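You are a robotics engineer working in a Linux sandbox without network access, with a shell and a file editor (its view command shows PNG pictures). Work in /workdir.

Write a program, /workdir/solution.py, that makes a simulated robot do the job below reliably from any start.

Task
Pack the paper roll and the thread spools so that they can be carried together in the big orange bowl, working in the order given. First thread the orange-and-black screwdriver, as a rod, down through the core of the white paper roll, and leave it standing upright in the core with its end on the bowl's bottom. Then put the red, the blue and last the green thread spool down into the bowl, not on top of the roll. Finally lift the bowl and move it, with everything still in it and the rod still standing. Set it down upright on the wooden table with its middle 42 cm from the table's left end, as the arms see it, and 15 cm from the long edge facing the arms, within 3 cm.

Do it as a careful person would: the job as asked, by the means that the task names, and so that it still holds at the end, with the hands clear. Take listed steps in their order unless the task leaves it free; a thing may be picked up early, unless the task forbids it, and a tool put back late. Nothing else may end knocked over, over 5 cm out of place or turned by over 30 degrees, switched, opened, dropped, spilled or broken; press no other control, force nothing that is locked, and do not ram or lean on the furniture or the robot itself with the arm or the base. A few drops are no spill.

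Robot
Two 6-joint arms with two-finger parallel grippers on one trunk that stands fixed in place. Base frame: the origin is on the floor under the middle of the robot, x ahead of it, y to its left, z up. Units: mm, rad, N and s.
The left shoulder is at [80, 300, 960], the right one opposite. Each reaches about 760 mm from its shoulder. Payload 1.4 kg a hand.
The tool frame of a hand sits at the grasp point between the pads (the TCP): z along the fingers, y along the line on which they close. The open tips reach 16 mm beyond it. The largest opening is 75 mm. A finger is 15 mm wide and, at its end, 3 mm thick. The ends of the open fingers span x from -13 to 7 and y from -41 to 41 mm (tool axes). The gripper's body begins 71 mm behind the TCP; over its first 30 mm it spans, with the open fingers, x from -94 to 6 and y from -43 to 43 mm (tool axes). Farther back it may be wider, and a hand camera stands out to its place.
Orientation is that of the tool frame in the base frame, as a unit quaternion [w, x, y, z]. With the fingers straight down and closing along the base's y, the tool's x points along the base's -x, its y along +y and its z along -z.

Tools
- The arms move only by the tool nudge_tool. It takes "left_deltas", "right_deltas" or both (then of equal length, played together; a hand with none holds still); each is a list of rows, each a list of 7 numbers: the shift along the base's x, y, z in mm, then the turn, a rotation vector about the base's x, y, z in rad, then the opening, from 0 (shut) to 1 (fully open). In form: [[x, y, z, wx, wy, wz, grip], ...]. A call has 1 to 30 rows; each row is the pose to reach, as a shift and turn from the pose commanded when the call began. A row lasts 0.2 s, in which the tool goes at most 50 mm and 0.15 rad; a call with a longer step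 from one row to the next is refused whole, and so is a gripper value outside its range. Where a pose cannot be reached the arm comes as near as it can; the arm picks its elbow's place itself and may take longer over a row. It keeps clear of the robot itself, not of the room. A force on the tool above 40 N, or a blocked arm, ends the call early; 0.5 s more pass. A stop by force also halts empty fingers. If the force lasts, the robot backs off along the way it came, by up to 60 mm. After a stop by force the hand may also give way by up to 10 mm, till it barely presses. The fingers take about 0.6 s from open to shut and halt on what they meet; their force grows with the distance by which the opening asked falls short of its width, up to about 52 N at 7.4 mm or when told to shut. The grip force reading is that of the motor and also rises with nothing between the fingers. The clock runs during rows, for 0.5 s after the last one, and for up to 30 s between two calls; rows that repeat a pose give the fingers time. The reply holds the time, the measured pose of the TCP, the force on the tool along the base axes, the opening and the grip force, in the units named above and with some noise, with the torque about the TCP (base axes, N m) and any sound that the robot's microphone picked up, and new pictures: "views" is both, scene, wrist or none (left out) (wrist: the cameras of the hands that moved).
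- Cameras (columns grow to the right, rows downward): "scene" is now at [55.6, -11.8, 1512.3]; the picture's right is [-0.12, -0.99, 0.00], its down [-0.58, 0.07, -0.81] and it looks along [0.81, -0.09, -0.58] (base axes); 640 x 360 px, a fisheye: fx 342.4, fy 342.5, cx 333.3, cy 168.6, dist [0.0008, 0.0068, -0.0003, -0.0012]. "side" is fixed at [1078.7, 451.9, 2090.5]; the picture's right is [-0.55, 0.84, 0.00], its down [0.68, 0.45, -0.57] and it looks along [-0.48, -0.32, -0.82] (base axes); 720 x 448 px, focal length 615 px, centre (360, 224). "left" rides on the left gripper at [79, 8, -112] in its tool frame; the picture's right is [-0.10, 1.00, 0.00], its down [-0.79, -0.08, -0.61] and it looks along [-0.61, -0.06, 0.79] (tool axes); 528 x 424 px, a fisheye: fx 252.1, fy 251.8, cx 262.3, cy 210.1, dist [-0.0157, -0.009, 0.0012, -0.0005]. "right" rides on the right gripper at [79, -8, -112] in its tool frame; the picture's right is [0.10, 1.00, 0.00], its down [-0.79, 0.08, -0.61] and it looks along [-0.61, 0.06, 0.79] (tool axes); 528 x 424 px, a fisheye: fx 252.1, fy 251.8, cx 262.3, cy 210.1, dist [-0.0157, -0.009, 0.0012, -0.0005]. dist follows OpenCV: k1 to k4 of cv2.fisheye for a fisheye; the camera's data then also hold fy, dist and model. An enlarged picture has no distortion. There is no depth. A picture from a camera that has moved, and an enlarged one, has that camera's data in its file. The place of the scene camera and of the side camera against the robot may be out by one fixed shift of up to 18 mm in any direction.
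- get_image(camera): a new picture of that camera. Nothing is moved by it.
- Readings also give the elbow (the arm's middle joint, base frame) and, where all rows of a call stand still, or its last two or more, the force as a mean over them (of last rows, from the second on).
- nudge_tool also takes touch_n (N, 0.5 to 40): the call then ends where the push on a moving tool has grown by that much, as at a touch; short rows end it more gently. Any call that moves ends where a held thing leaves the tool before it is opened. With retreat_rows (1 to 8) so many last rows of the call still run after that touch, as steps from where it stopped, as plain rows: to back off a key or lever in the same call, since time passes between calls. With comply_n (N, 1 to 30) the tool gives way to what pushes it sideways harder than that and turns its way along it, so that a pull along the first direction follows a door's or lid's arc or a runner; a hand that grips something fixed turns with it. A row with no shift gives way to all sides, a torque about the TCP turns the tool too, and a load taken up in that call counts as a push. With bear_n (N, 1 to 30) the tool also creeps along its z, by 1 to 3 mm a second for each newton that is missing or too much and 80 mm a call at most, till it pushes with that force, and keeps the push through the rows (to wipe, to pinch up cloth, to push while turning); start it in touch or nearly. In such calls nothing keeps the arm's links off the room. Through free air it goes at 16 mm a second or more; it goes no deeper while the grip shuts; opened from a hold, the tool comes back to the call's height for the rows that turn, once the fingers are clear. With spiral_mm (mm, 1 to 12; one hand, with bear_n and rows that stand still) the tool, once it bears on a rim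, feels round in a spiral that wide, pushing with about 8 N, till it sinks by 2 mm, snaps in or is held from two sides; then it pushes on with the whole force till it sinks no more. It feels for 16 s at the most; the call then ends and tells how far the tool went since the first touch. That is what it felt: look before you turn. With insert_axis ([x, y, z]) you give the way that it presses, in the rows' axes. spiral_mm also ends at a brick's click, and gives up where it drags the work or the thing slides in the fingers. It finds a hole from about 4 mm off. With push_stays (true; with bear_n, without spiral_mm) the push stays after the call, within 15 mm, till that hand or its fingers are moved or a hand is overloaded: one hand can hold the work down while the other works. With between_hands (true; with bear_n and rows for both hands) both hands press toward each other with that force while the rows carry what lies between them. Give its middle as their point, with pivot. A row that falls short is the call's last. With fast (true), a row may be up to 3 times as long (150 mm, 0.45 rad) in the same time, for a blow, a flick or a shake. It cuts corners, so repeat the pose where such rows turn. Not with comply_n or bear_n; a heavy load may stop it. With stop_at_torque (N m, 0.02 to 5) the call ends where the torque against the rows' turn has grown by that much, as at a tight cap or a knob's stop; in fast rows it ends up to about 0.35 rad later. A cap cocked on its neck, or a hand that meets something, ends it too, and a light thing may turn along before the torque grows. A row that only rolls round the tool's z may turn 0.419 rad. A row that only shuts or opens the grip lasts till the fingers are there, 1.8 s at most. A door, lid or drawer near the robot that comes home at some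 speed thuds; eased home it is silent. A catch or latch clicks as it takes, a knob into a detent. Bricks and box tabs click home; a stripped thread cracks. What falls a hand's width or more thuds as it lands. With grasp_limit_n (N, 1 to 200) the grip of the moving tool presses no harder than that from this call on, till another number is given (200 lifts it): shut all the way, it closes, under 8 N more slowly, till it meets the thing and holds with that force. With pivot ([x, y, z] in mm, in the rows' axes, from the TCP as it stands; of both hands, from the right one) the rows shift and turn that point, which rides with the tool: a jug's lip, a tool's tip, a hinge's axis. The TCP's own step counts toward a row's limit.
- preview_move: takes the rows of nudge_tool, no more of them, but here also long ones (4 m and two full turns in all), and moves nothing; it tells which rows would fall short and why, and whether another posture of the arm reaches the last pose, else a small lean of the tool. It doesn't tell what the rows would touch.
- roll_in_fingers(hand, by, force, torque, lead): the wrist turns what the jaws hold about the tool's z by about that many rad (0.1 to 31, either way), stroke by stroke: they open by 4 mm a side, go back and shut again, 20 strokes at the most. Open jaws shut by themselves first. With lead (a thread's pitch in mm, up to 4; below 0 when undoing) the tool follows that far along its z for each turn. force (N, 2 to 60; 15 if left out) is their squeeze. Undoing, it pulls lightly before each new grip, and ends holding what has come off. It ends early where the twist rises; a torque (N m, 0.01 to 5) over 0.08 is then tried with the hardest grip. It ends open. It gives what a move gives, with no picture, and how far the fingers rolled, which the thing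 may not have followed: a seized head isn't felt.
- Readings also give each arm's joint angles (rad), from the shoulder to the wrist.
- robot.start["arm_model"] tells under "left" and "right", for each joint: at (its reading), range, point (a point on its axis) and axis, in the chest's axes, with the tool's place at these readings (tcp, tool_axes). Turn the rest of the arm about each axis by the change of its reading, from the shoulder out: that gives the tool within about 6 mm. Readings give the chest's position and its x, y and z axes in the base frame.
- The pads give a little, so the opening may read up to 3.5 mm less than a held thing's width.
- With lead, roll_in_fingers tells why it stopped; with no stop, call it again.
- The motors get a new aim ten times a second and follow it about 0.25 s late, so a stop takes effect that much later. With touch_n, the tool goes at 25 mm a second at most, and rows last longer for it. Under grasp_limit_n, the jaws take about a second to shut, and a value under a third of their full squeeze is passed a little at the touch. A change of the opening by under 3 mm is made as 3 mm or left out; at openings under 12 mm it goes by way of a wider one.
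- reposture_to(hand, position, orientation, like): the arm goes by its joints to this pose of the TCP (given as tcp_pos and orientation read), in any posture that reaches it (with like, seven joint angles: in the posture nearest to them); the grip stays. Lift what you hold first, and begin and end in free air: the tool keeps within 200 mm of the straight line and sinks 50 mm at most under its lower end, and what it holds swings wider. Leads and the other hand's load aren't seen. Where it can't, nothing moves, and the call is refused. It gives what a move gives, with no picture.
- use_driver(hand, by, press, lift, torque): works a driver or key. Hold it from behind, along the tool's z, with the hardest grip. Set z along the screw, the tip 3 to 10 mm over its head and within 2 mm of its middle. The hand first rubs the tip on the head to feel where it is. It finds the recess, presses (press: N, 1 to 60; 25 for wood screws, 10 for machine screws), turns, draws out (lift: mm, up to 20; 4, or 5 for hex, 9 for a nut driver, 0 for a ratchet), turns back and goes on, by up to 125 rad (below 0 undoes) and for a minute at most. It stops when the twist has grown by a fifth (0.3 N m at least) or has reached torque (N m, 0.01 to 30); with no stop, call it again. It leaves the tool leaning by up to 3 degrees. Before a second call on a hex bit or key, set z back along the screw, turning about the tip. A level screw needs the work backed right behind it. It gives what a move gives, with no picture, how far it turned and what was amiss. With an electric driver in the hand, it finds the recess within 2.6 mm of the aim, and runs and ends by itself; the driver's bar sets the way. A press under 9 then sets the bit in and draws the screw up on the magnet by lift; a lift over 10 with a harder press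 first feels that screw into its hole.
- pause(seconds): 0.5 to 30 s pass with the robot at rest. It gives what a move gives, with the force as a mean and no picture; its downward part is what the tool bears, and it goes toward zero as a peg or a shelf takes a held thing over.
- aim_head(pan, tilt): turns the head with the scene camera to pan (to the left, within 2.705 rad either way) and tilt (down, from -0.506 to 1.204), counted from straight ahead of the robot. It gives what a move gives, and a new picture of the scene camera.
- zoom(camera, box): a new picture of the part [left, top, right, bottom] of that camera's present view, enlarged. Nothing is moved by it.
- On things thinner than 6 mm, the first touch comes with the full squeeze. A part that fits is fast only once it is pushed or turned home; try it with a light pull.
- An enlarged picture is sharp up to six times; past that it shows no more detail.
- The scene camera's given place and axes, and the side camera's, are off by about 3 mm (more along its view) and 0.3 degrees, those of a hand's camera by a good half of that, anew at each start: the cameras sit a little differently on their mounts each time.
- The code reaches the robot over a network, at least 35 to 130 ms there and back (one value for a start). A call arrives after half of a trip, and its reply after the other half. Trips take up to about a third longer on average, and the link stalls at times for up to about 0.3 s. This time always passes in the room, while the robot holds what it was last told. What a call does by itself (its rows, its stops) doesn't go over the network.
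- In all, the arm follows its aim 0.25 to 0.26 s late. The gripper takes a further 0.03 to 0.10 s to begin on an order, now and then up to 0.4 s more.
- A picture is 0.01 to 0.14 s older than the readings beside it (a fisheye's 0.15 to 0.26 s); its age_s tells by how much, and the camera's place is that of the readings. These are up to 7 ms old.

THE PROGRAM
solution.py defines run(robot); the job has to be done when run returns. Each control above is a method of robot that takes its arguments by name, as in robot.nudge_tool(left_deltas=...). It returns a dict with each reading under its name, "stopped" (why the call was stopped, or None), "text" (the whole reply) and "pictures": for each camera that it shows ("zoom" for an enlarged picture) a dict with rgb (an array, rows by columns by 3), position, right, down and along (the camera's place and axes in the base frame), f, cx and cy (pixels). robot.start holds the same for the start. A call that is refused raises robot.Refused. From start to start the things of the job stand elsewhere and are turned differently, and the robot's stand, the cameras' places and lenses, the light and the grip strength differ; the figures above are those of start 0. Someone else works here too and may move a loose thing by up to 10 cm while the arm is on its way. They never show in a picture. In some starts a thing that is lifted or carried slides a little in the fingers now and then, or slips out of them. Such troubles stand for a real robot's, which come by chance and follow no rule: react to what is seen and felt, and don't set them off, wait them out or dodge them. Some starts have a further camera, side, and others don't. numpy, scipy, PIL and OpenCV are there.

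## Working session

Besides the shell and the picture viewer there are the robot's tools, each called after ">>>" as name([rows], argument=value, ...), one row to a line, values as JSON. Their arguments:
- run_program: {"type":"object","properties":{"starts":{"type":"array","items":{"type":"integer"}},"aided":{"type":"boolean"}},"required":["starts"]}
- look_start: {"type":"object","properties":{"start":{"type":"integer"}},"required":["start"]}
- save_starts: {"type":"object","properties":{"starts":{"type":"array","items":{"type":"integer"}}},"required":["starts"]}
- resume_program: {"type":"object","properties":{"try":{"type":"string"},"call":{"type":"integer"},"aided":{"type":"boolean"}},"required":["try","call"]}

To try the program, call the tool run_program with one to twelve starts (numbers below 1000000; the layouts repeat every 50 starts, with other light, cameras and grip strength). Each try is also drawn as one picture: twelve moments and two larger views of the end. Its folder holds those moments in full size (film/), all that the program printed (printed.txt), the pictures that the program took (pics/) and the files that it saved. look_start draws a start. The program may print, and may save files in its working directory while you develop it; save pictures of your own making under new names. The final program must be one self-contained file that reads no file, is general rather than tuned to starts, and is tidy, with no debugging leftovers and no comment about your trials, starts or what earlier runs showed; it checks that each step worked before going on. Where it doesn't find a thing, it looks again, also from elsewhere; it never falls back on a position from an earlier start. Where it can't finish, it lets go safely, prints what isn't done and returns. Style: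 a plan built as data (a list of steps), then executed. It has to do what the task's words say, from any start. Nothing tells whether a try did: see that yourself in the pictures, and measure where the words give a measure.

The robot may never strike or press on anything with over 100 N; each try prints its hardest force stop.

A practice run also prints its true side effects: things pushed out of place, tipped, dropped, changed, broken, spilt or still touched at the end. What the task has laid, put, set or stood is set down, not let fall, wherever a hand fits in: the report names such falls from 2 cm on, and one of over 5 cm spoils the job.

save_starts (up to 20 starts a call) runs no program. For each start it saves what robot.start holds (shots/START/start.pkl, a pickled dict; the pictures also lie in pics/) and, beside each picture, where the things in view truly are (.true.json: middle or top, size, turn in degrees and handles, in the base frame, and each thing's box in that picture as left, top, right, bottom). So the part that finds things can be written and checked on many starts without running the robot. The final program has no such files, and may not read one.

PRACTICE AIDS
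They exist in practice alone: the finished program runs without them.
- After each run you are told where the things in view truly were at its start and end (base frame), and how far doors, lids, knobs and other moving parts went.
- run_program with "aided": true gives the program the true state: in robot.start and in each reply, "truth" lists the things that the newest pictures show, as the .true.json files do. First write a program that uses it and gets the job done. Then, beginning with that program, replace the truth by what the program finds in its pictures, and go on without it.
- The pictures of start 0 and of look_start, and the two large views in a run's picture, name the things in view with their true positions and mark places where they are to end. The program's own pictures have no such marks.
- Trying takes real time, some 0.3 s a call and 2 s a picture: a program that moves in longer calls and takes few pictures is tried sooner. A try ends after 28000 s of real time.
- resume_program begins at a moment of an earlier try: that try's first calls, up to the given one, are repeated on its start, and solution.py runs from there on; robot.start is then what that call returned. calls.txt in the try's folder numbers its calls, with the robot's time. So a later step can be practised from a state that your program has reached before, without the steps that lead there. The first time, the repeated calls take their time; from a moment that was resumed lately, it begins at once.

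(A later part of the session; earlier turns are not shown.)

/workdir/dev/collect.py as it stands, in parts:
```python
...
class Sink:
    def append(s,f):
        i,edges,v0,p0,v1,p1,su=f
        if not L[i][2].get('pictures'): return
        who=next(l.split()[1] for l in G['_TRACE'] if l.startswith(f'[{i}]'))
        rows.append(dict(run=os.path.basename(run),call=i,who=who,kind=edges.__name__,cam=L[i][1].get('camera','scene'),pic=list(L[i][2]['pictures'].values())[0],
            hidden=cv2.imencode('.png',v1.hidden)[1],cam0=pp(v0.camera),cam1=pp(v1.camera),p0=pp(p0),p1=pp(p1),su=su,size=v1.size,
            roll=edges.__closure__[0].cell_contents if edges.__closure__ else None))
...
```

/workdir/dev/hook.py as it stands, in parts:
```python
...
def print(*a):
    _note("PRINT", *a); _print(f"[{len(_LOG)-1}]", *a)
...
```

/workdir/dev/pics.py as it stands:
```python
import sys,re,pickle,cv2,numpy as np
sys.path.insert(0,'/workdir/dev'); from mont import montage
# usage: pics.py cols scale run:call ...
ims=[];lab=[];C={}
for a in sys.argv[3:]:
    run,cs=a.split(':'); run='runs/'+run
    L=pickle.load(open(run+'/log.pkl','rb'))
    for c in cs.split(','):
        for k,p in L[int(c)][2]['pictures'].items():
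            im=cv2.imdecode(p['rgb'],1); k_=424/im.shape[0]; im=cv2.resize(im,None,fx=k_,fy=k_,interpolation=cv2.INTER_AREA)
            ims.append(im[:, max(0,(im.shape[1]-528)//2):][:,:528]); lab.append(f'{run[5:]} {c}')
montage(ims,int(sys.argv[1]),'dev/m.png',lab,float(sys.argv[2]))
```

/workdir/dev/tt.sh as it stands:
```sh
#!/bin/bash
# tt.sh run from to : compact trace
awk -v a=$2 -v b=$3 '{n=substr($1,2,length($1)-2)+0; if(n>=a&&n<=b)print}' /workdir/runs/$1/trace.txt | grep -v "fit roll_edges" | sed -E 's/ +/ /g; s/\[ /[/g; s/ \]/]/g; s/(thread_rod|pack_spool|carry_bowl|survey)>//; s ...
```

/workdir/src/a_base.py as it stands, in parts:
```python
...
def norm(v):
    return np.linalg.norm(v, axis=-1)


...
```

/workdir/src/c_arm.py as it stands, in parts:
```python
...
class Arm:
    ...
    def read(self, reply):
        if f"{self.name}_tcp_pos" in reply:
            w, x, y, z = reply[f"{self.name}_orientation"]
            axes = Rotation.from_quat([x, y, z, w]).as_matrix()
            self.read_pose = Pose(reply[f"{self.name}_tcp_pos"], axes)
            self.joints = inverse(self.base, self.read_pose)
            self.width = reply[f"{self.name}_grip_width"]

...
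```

```bash
cd /workdir; dev/tt.sh 017_start30 36 56 170; echo; dev/tt.sh 017_start33 40 58 170; echo; dev/tt.sh 017_start37 58 72 170; ls runs/017_start33/film
```

```text
[36] attempt>take_rod>look_around>outlooks zoom scene 
[36] fit rod_edges 0.60 moved [-12.2 2.7 -0.1] at [606.9 -284.3 921.9]
[37] attempt>take_rod>take>travel r:21 p[594.8 -286.8 972.3] F[5.9 -0.4 3.1] w56.0 
[38] attempt>take_rod>take zoom right 
[38] fit rod_edges 0.01 moved [-0.1 0.4 0.] at [606.8 -284.1 921.9]
[38] PRINT stand the screwdriver in the roll's core: it is no longer where it was
[39] attempt>take_rod>look_around>park>travel r:21 p[245.5 -531.6 1058.9] F[1.4 -2.9 1.6] w56.0 
[40] attempt>take_rod>look_around>find_bowl>bowl_near zoom scene 
[40] fit edges 0.80 moved [0.2 0.2 0.] at [558.8 -84.1 906.5]
[40] fit edges 0.79 moved [0. 0. 0.] at [558.8 -84. 906.5]
[41] attempt>take_rod>look_around>outlooks zoom scene 
[42] attempt>take_rod>look_around>outlooks zoom scene 
[43] attempt>take_rod>look_around>outlooks zoom scene 
[44] attempt>take_rod>look_around>outlooks>aim_head aim_head 
[45] attempt>take_rod>look_around>outlooks zoom scene 
[46] attempt>take_rod>look_around>outlooks>aim_head aim_head 
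[47] attempt>take_rod>look_around>outlooks>aim_head aim_head 
[48] attempt>take_rod>look_around>outlooks zoom scene 
[49] attempt>take_rod>look_around>outlooks>aim_head aim_head 
[50] attempt>take_rod>look_around>outlooks>look_from>travel l:17 p[516.3 285.1 1057.4] F[-5. -0.3 -3.4] w75.0 
[51] attempt>take_rod>look_around>outlooks get_image left 
[52] attempt>take_rod>look_around>outlooks>look_from>travel l:9 p[542.2 106.5 1047.5] F[-7.7 2.9 -4.6] w75.0 
[53] attempt>take_rod>look_around>outlooks get_image left 
[54] attempt>take_rod>look_around>outlooks>look_from>travel r:16 p[501.7 -325.2 1046.3] F[-3.5 0.2 -2.7] w56.0 
[55] attempt>take_rod>look_around>outlooks get_image right 
[55] fit rod_edges 0.62 moved [-10.3 -9.3 -0.1] at [623.7 -200.3 921.9]
[55] PRINT stand the screwdriver in the roll's core: the screwdriver can't be taken where it lies
[56] attempt>take_rod>look_around>park>travel l:25 p[246.8 533. 1057.5] F[0.9 1.9 0.5] w75.0 

[40] attempt>take_rod>take>descend r:7 p[485.4 -344.7 944.7] F[-2. -0.4 0.] w55.9 miss [1. -0.7 -1.5] 
[41] attempt>take_rod>take zoom right 
[41] fit rod_edges 0.73 moved [0.3 -1.5 0.2] at [482. -339.1 919.1]
[42] attempt>take_rod>take>descend r:3 p[485.4 -345. 932.6] F[-0.4 0.4 1.7] w55.9 miss [1. 0.5 0.1] 
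[43] attempt>take_rod>take>descend r:3 p[483.8 -345.4 922.] F[3.5 -0.2 0.8] w55.9 miss [-0.6 0. -0.5] 
[44] attempt>take_rod>take>descend r:2 p[485. -345.3 918.6] F[-1.1 -0.4 1.1] w55.9 miss [0.6 0.2 2.1] 
[45] attempt>take_rod>take>fingers r:2 p[485. -345.3 918.6] F[-1.3 0.4 1.2] w32.7 
[46] attempt>take_rod>take r:6 p[483.9 -345.4 971.] F[-0.7 0.4 -3.6] w32.7 miss [-1.2 -0.1 -7.7] 
[47] attempt>insert_rod>travel r:30 p[521.4 -282.6 1084.5] F[0.3 -0.3 0.5] w0.0 stopped in row 15 (right hand): the held thing left the tool; the commanded pose is now th
[47] PRINT stand the screwdriver in the roll's core: stopped in row 15 (right hand): the held thing left the tool; the commanded pose is now the measured one
[48] attempt>recover>fingers r:2 p[521.4 -282.8 1084.5] F[-0.4 1.1 0.8] w36.0 
[49] attempt>take_rod>look_around>park>travel r:25 p[245.5 -534.8 1060.] F[3.6 -3.3 2.5] w36.0 
[50] attempt>take_rod>look_around>find_bowl>bowl_near zoom scene 
[50] fit edges 0.71 moved [0. -0. 0.] at [494.3 -90.6 903.6]
[50] fit edges 0.71 moved [-0. 0. -0.] at [494.3 -90.6 903.6]
[51] attempt>take_rod>look_around>outlooks zoom scene 
[52] attempt>take_rod>look_around>outlooks zoom scene 
[53] attempt>take_rod>look_around>outlooks zoom scene 
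[54] attempt>take_rod>look_around>outlooks>aim_head aim_head 
[55] attempt>take_rod>look_around>outlooks zoom scene 
[56] attempt>take_rod>look_around>outlooks>aim_head aim_head 
[57] attempt>take_rod>look_around>outlooks>aim_head aim_head 
[58] attempt>take_rod>look_around>outlooks zoom scene 

[58] attempt>take_rod>take>descend r:6 p[494.2 -330.3 948.] F[-0.1 -1. 1.2] w55.6 miss [-0.8 -0.3 -0.5] 
[59] attempt>take_rod>take zoom right 
[59] fit rod_edges 0.71 moved [0.2 0.5 -0.1] at [492.2 -336.1 924.7]
[60] attempt>take_rod>take>descend r:4 p[496.4 -329.7 935.8] F[-0.5 -0.9 1.9] w55.6 miss [-0.1 -0.1 1.2] 
[61] attempt>take_rod>take>descend r:3 p[497.6 -329.5 923.9] F[-1.3 0.4 0.6] w55.6 miss [0.2 0.2 -0.7] 
[62] attempt>take_rod>take>descend r:2 p[497.2 -330.3 920.9] F[1.4 0.5 2.] w55.6 miss [-0.7 -0.5 2.3] 
[63] attempt>take_rod>take>fingers r:2 p[498.4 -330.6 920.4] F[2.5 1.3 2.9] w33.3 
[64] attempt>take_rod>take r:6 p[497.6 -330.3 975.5] F[-6.2 -2.1 -3.3] w26.8 miss [-1.6 0.2 -4.9] 
[65] attempt>insert_rod>travel r:30 p[552.6 -72.6 1181.5] F[-0.6 -0.2 -0.3] w0.0 stopped in row 27 (right hand): the held thing left the tool; the commanded pose is now t
[65] PRINT stand the screwdriver in the roll's core: stopped in row 27 (right hand): the held thing left the tool; the commanded pose is now the measured one
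[66] attempt>recover>fingers r:2 p[551.7 -72.6 1183.7] F[-2.7 -1.8 -2.1] w35.9 
[67] attempt>take_rod>look_around>park>travel r:28 p[245.2 -534.7 1057.5] F[1. 1.4 -0.9] w35.9 
[68] attempt>take_rod>look_around>find_bowl>bowl_near zoom scene 
[68] fit edges 0.64 moved [1. 0.4 -0.] at [544.3 -56.9 909.3]
[68] fit edges 0.75 moved [0.1 -0.1 0.] at [544.4 -57. 909.3]
[69] attempt>take_rod>look_around>outlooks zoom scene 
[69] fit rod_edges 0.19 moved [-18.5 -2.9 -0.1] at [764.5 -19.9 924.7]
[70] attempt>take_rod>look_around>outlooks zoom scene 
[71] attempt>take_rod>look_around>outlooks zoom scene 
[71] fit rod_edges 0.19 moved [-20.2 -2.3 -0.1] at [765.7 -19.3 924.7]
[72] attempt>take_rod>look_around>outlooks>aim_head aim_head 
00_0s.png
01_14s.png
02_53s.png
03_83s.png
04_109s.png
05_122s.png
06_146s.png
07_176s.png
08_193s.png
09_213s.png
10_244s.png
11_272s.png
```

```bash
cd /workdir; python3 dev/pics.py 3 0.95 017_start30:42,55 017_start33:52,58 017_start37:68,71
```

```text
(no output)
```

View /workdir/dev/m.png

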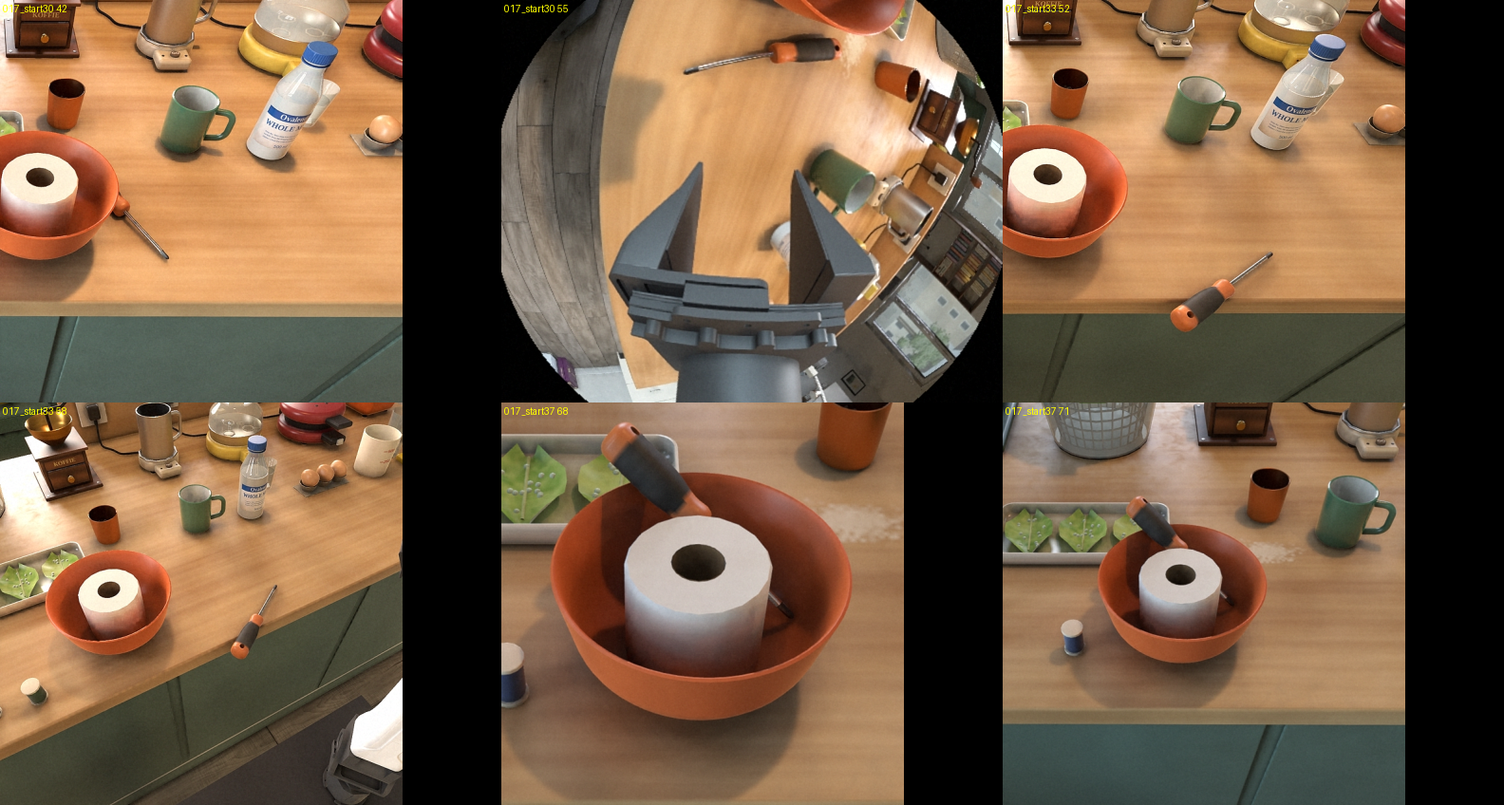

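```bash
cd /workdir; cat > dev/w.py <<'E'
import glob,re,sys
for f in sorted(glob.glob('runs/01[2-9]_*/trace.txt')):
    out=[];cur={}
    for l in open(f):
        m=re.findall(r'([lr]):\d+ p\[.*?\] F\[.*?\] w([\d.]+)',l)
        for h,w in m:
            w=float(w)
            if 'take>fingers' in l or 'take_bowl>fingers' in l: cur[h]=[('rod' if 'take_rod' in l else 'bowl' if 'bowl>fingers' in l else 'sp')+h,l.split()[0],w]; out.append(cur[h])
            elif 'fingers' in l: cur.pop(h,None)
            elif h in cur: cur[h].append(w)
    s=[f"{o[0]}{o[1]} "+' '.join(f'{w:.1f}' for i,w in enumerate(o[2:]) if i==0 or abs(w-o[1+i])>0.35) for o in out if max(o[2:])-min(o[2:])>(1.0 if o[0][0]!='b' else 2.5)]
    if s: print(f[5:-10],' | '.join(s))
E
python3 dev/w.py; dev/tt.sh 017_start36 183 190 260;  dev/tt.sh 017_start32 183 187 260
```

```text
012_start8 bowll[192] 7.7 0.0
013_start17 rodr[42] 32.8 31.7
017_start33 rodr[45] 32.7 0.0
017_start36 bowlr[186] 5.3 4.6 0.0
017_start37 rodr[63] 33.3 26.8 0.0
[183] attempt>take_bowl>descend l:4 p[586. -49.1 1010.3] F[7.1 -4.4 1.4] w36.0 r:4 p[516.1 -248.1 1002.5] F[7.7 0.1 3.1] w35.6 miss [0.2 0.1 -3.] [-0.1 -0.2 -0.5] 
[184] attempt>take_bowl>descend l:4 p[585. -50.9 1001.] F[5.3 -3.8 0.9] w36.0 r:4 p[516.7 -245.9 989.1] F[2.7 -0.7 2.3] w35.6 miss [-0.3 0.2 1.5] [0. 0.2 -0.1] 
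[185] attempt>take_bowl>descend l:3 p[585.5 -52.5 995.8] F[2.8 -0.8 1.3] w36.0 r:3 p[517.2 -244.6 985.] F[0.3 -0.8 1.9] w35.6 miss [0.5 -0.4 4.2] [0.2 0.4 3.8] 
[186] attempt>take_bowl>fingers l:2 p[588.3 -48.2 995.] F[2.5 2.4 0.5] w8.9 r:2 p[519.5 -238.1 987.4] F[1. -2.6 1.9] w5.3 
[187] attempt>lift_bowl>move_bowl l:8 p[582. -49.1 1012.9] F[-6.2 7.9 -6.2] w8.9 r:8 p[509.5 -237.6 1011.6] F[-5.7 -3.6 -4.4] w4.6 miss [-6.3 -0.9 -16.1] [-10.1 0.3 -10.1] 
[188] attempt>lift_bowl>move_bowl zoom scene 
[188] fit edges 0.75 moved [-0.4 3.6 2.3] at [520.8 -141.8 923.9]
[189] attempt>move_bowl l:8 p[579.5 -3.3 1016.6] F[-0.6 0.4 -0.6] w6.6 r:8 p[522.8 -194.8 1020.9] F[0.2 -0.7 0.7] w0.0 miss [-5.6 -13. -9.4] [5.6 -14.3 2.7] stopped in row 6 (right hand): the held thing left the tool; the commanded pose is now the measured one
[189] PRINT carry the bowl to its place: stopped in row 6 (right hand): the held thing left the tool; the commanded pose is now the measured one
[190] attempt>recover>fingers r:2 p[522.9 -195. 1020.9] F[-0.2 -0.2 -0.1] w36.0 
[183] attempt>take_bowl>descend l:3 p[550.3 143.1 977.4] F[1.6 -0.4 0.7] w37.0 r:3 p[557.8 -68. 979.] F[-0.4 0.1 1.4] w35.5 miss [-0.3 0.4 0.7] [-0.5 0.3 1.8] 
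[184] attempt>take_bowl>fingers l:2 p[554.5 142.9 979.7] F[1.8 1.7 -0.5] w5.0 r:2 p[558.3 -65.5 978.4] F[-1.3 -1.5 0.8] w7.4 
[185] attempt>lift_bowl>move_bowl l:8 p[550. 146.5 1002.6] F[-5.2 3.4 -5.] w4.3 r:8 p[549.6 -64.7 1000.1] F[-5.1 -2.6 -2.2] w6.2 miss [-4.3 3.6 -11.7] [-8.6 0.8 -12.7] 
[186] attempt>lift_bowl>move_bowl zoom scene 
[186] fit edges 0.70 moved [7.1 9.8 -1.8] at [536.7 46. 926.3]
[186] PRINT carry the bowl to its place: the bowl has slid in the fingers
[187] attempt>recover>put_bowl_down>descend l:6 p[550.6 147.5 994.6] F[6. 1.6 -1.9] w4.6 r:6 p[550.1 -62.9 995.] F[3.4 -0.7 -0.4] w6.0 miss [2.6 2.5 -5.7] [-1.7 0.4 -4.] 
```

```bash
cd /workdir; cat dev/tp.py; grep -h -A12 "no longer where" runs/01[0-9]_*/trace.txt | grep -c . ; python3 - <<'E'
import pickle,glob,numpy as np
# displacements seen
for f in sorted(glob.glob('runs/01[2-9]_*/trace.txt')):
    L=open(f).read().split('\n')
    for i,l in enumerate(L):
        if 'PRINT' in l and 'no longer' in l and 'start21' not in f:
            kind='rod_edges' if 'screwdriver' in l else 'spool_edges'
            a=[x for x in L[:i] if kind in x][-1]; nx=[j for j in range(i,len(L)) if 'take zoom' in L[j]]
            if not nx: continue
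            b=L[nx[0]+1]; g=lambda s:np.array(s.split('at [')[1].strip(']').split(),float)
            print(f[5:-10],kind,g(a),(g(b)-g(a)).round(),np.linalg.norm(g(b)-g(a)).round())
E
```

```text
import sys,pickle,json,glob,time
exec(''.join(open(f'src/{f}.py').read() for f in ('a_base','b_vision','c_arm','d_scene')))
np.set_printoptions(precision=2,suppress=True,linewidth=190)
def world(s,rng=None):
    st=pickle.load(open(f'shots/{s}/start.pkl','rb'))
    T={t['name']:t for f in glob.glob(f'shots/{s}/pics/*.true.json') for t in json.load(open(f))['things']}
    arms=[Arm(h,st) for h in('left','right')]
    for a in arms:
        a.joints=a.parking.copy()
        if rng: a.error[LASTING]=rng.uniform(-1,1,6)*np.radians([1.6,1.5,1.5,3,3,6])
    sc=Scene(arms); e=T['table edge']['top']; sc.table=Table(np.array([e[0]-125,e[1]+950,900.]),X,-Y)
    sc.bowl=Pose(flat(T['plastic bowl']['centre'])+900*UP); sc.packed={'roll':Pose(np.zeros(3))}
    t=T['cross screwdriver']; d=np.radians(t['yaw'])+np.pi
    sc.loose={'screwdriver':lying_rod(np.array(t['centre'])+56*heading(d),d,900.)}
    for c in THREADS: sc.loose[c]=Pose(T[c+' thread spool']['centre'])
    sc.push_back_clutter()
    return sc
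def tilts(p): return np.degrees([np.arccos(-p.axis[2]),np.arcsin(p.axes[2,1])]).round()
if __name__=='__main__':
  for s in map(int,sys.argv[1:]):
    t0=time.time(); sc=world(s,np.random.default_rng(s)); L,R=sc.arms; print(s,end=' ')
    try:
        for k in range(3):
            g,lay=rod_handling(sc,R); hold=g.inverse@sc.loose['screwdriver']; print(tilts(g),end=' ')
            if lay is None: break
            r=lay@hold; sc.loose['screwdriver']=lying_rod(r.position,bearing(r.axis),900.); print('->',r.position[:2].round(),np.degrees(bearing(r.axis)).round(),end=' ')
        (d,leans),c=threading(sc,R,hold); print('thread',round(d,2),leans[[0,-1]],round(c,2),end=' ')
        del sc.loose['screwdriver']; ax=unit(UP+0.17*heading(d)); sc.packed['screwdriver']=Pose(7*UP+160*ax,axes_along(ax))
    except Trouble as e: print('TROUBLE',e,end=' ')
    print(round(time.time()-t0,1),end='\n    ')
    for c in THREADS:
        try:
            p,co=grasps(sc,L,c,sc.loose[c],56); co=co+abs(GRASP_TILTS-0.6)[:,None]; i=cheapest(co,'no grasp'); L.load=c; L.hold=p[i].inverse@sc.loose.pop(c)
            L.width=28.5; b=sc.bowl.inverse@spool_placing(sc,L)[-1]; sp=b@L.hold; print(c[0],tilts(p[i])[0],round(co[i],1),'>',tilts(b)[0],'az',np.degrees(bearing(sp.position)).round(),'sl',np.degrees(wrap(bearing(b.axis)-bearing(-sp.position))).round(),'r',norm(sp.position[:2]).round(),'h',sp.position[2].round(),end=' | ')
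            L.load=None; sc.packed[c]=Pose(68*unit(flat(sp.position))+51*UP)
        except Trouble as e: print('TROUBLE',c,e,end=' ')
    try:
        goal=sc.table.corner+141*X-420*Y; gs=rim_grasps(sc,goal-sc.bowl.position); print('rim',np.degrees(bearing(gs[0].position)).round(),[tilts(g)[0] for g in gs],end=' ')
    except Trouble as e: print('TROUBLE',e,end=' ')
    print(round(time.time()-t0,1))
283
012_start13 spool_edges [615.3 120.8 925.8] [-51.  64.  -0.] 82.0
012_start8 rod_edges [ 501.5 -298.8  920.6] [ 48. -12.   0.] 50.0
013_start16 spool_edges [563.  147.8 923.6] [-65. -76.   0.] 100.0
013_start19 rod_edges [ 526.4 -323.8  919.9] [ 32. -75.   0.] 81.0
014_start20 rod_edges [ 486.1 -395.4  916.8] [82. -0.  0.] 83.0
014_start27 spool_edges [545.4 183.6 929.2] [-6. 66. -0.] 66.0
017_start32 spool_edges [662.9 424.6 930.8] [-26. -77.   0.] 82.0
017_start34 rod_edges [ 476.4 -262.6  927.1] [ 84. -48.  -0.] 97.0
017_start36 rod_edges [ 490.7 -476.6  915.7] [52. 14. -0.] 54.0
```

```bash
cd /workdir; python3 - <<'E'
import glob,re,numpy as np
for f in sorted(glob.glob('runs/01[2-9]_*/trace.txt')):
    L=open(f).read().split('\n'); out=[]
    for i,l in enumerate(L):
        if ('put_in_gap zoom' in l) or ('insert_rod' in l and 'zoom' in l and 'scene' not in l):
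            F=[x for x in L[i+1:i+6] if x.startswith(l.split()[0]) and 'fit' in x]
            m=[np.array(re.search(r'moved \[(.*?)\]',x).group(1).split(),float) for x in F]; su=[float(x.split()[3]) for x in F]
            if not m: continue
            out.append(('S' if 'gap' in l else 'R')+l.split()[0]+f"{np.linalg.norm(m[0]):.0f}/{su[0]:.1f}")
    if len(out)!=4 or any(int(o.split(']')[1].split('/')[0])>3 for o in out): print(f[5:-10],*out)
E
```

```text
012_start10 R[71]4/0.4 S[98]4/0.9 S[127]3/0.8 S[130]5/0.7 S[133]3/0.8 S[161]5/0.9
012_start11 R[46]3/0.5 S[73]1/0.9 S[102]5/0.8 S[105]4/0.8 S[108]2/0.6 S[136]5/0.6 S[139]4/0.7 S[142]1/0.8
012_start12 R[70]2/0.5 S[97]5/0.7 S[100]5/0.9 S[103]4/0.7 S[133]3/0.8 S[136]1/0.8 S[145]0/0.8 S[173]5/1.0
012_start13 R[80]2/0.4 S[115]2/0.9 S[143]3/0.8 S[146]2/0.6 S[149]2/0.8 S[162]1/0.8 S[191]5/0.9
012_start8 R[77]2/0.8 S[103]2/1.0 S[130]3/0.6 S[133]5/1.0 S[136]1/1.0 S[163]4/0.7 S[166]2/0.5 S[168]0/0.5
012_start9 R[47]5/0.5 S[74]2/1.0 S[102]3/0.9 S[132]6/0.8
013_start17 R[49]4/0.1 S[76]2/0.9 S[105]2/0.9 S[134]1/0.7
013_start18 R[69]4/0.6 S[96]0/1.0 S[126]1/0.9 S[157]1/0.9
014_start20 R[78]5/0.7 S[105]1/0.9 S[133]1/0.9 S[161]2/0.9
014_start21
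014_start23 R[68]4/0.7 S[95]2/1.0 S[123]3/0.9 S[153]1/0.9
014_start24 R[70]5/0.2 S[96]3/0.9 S[127]1/0.8 S[157]2/1.0
014_start27 R[67]2/0.6 S[100]4/0.9 S[127]1/0.9 S[156]1/1.0
014_start28
017_start28 R[69]6/0.6 S[97]1/1.0 S[126]3/0.8 S[154]1/0.6
017_start30
017_start31 R[70]5/0.7 S[97]1/1.0 S[125]2/0.9 S[155]1/1.0
017_start33
017_start36 R[74]4/0.7 S[102]0/0.9 S[132]1/0.9 S[162]2/1.0
017_start37
017_start38 R[70]4/0.5 S[98]1/1.0 S[126]1/1.0 S[155]1/0.9
```

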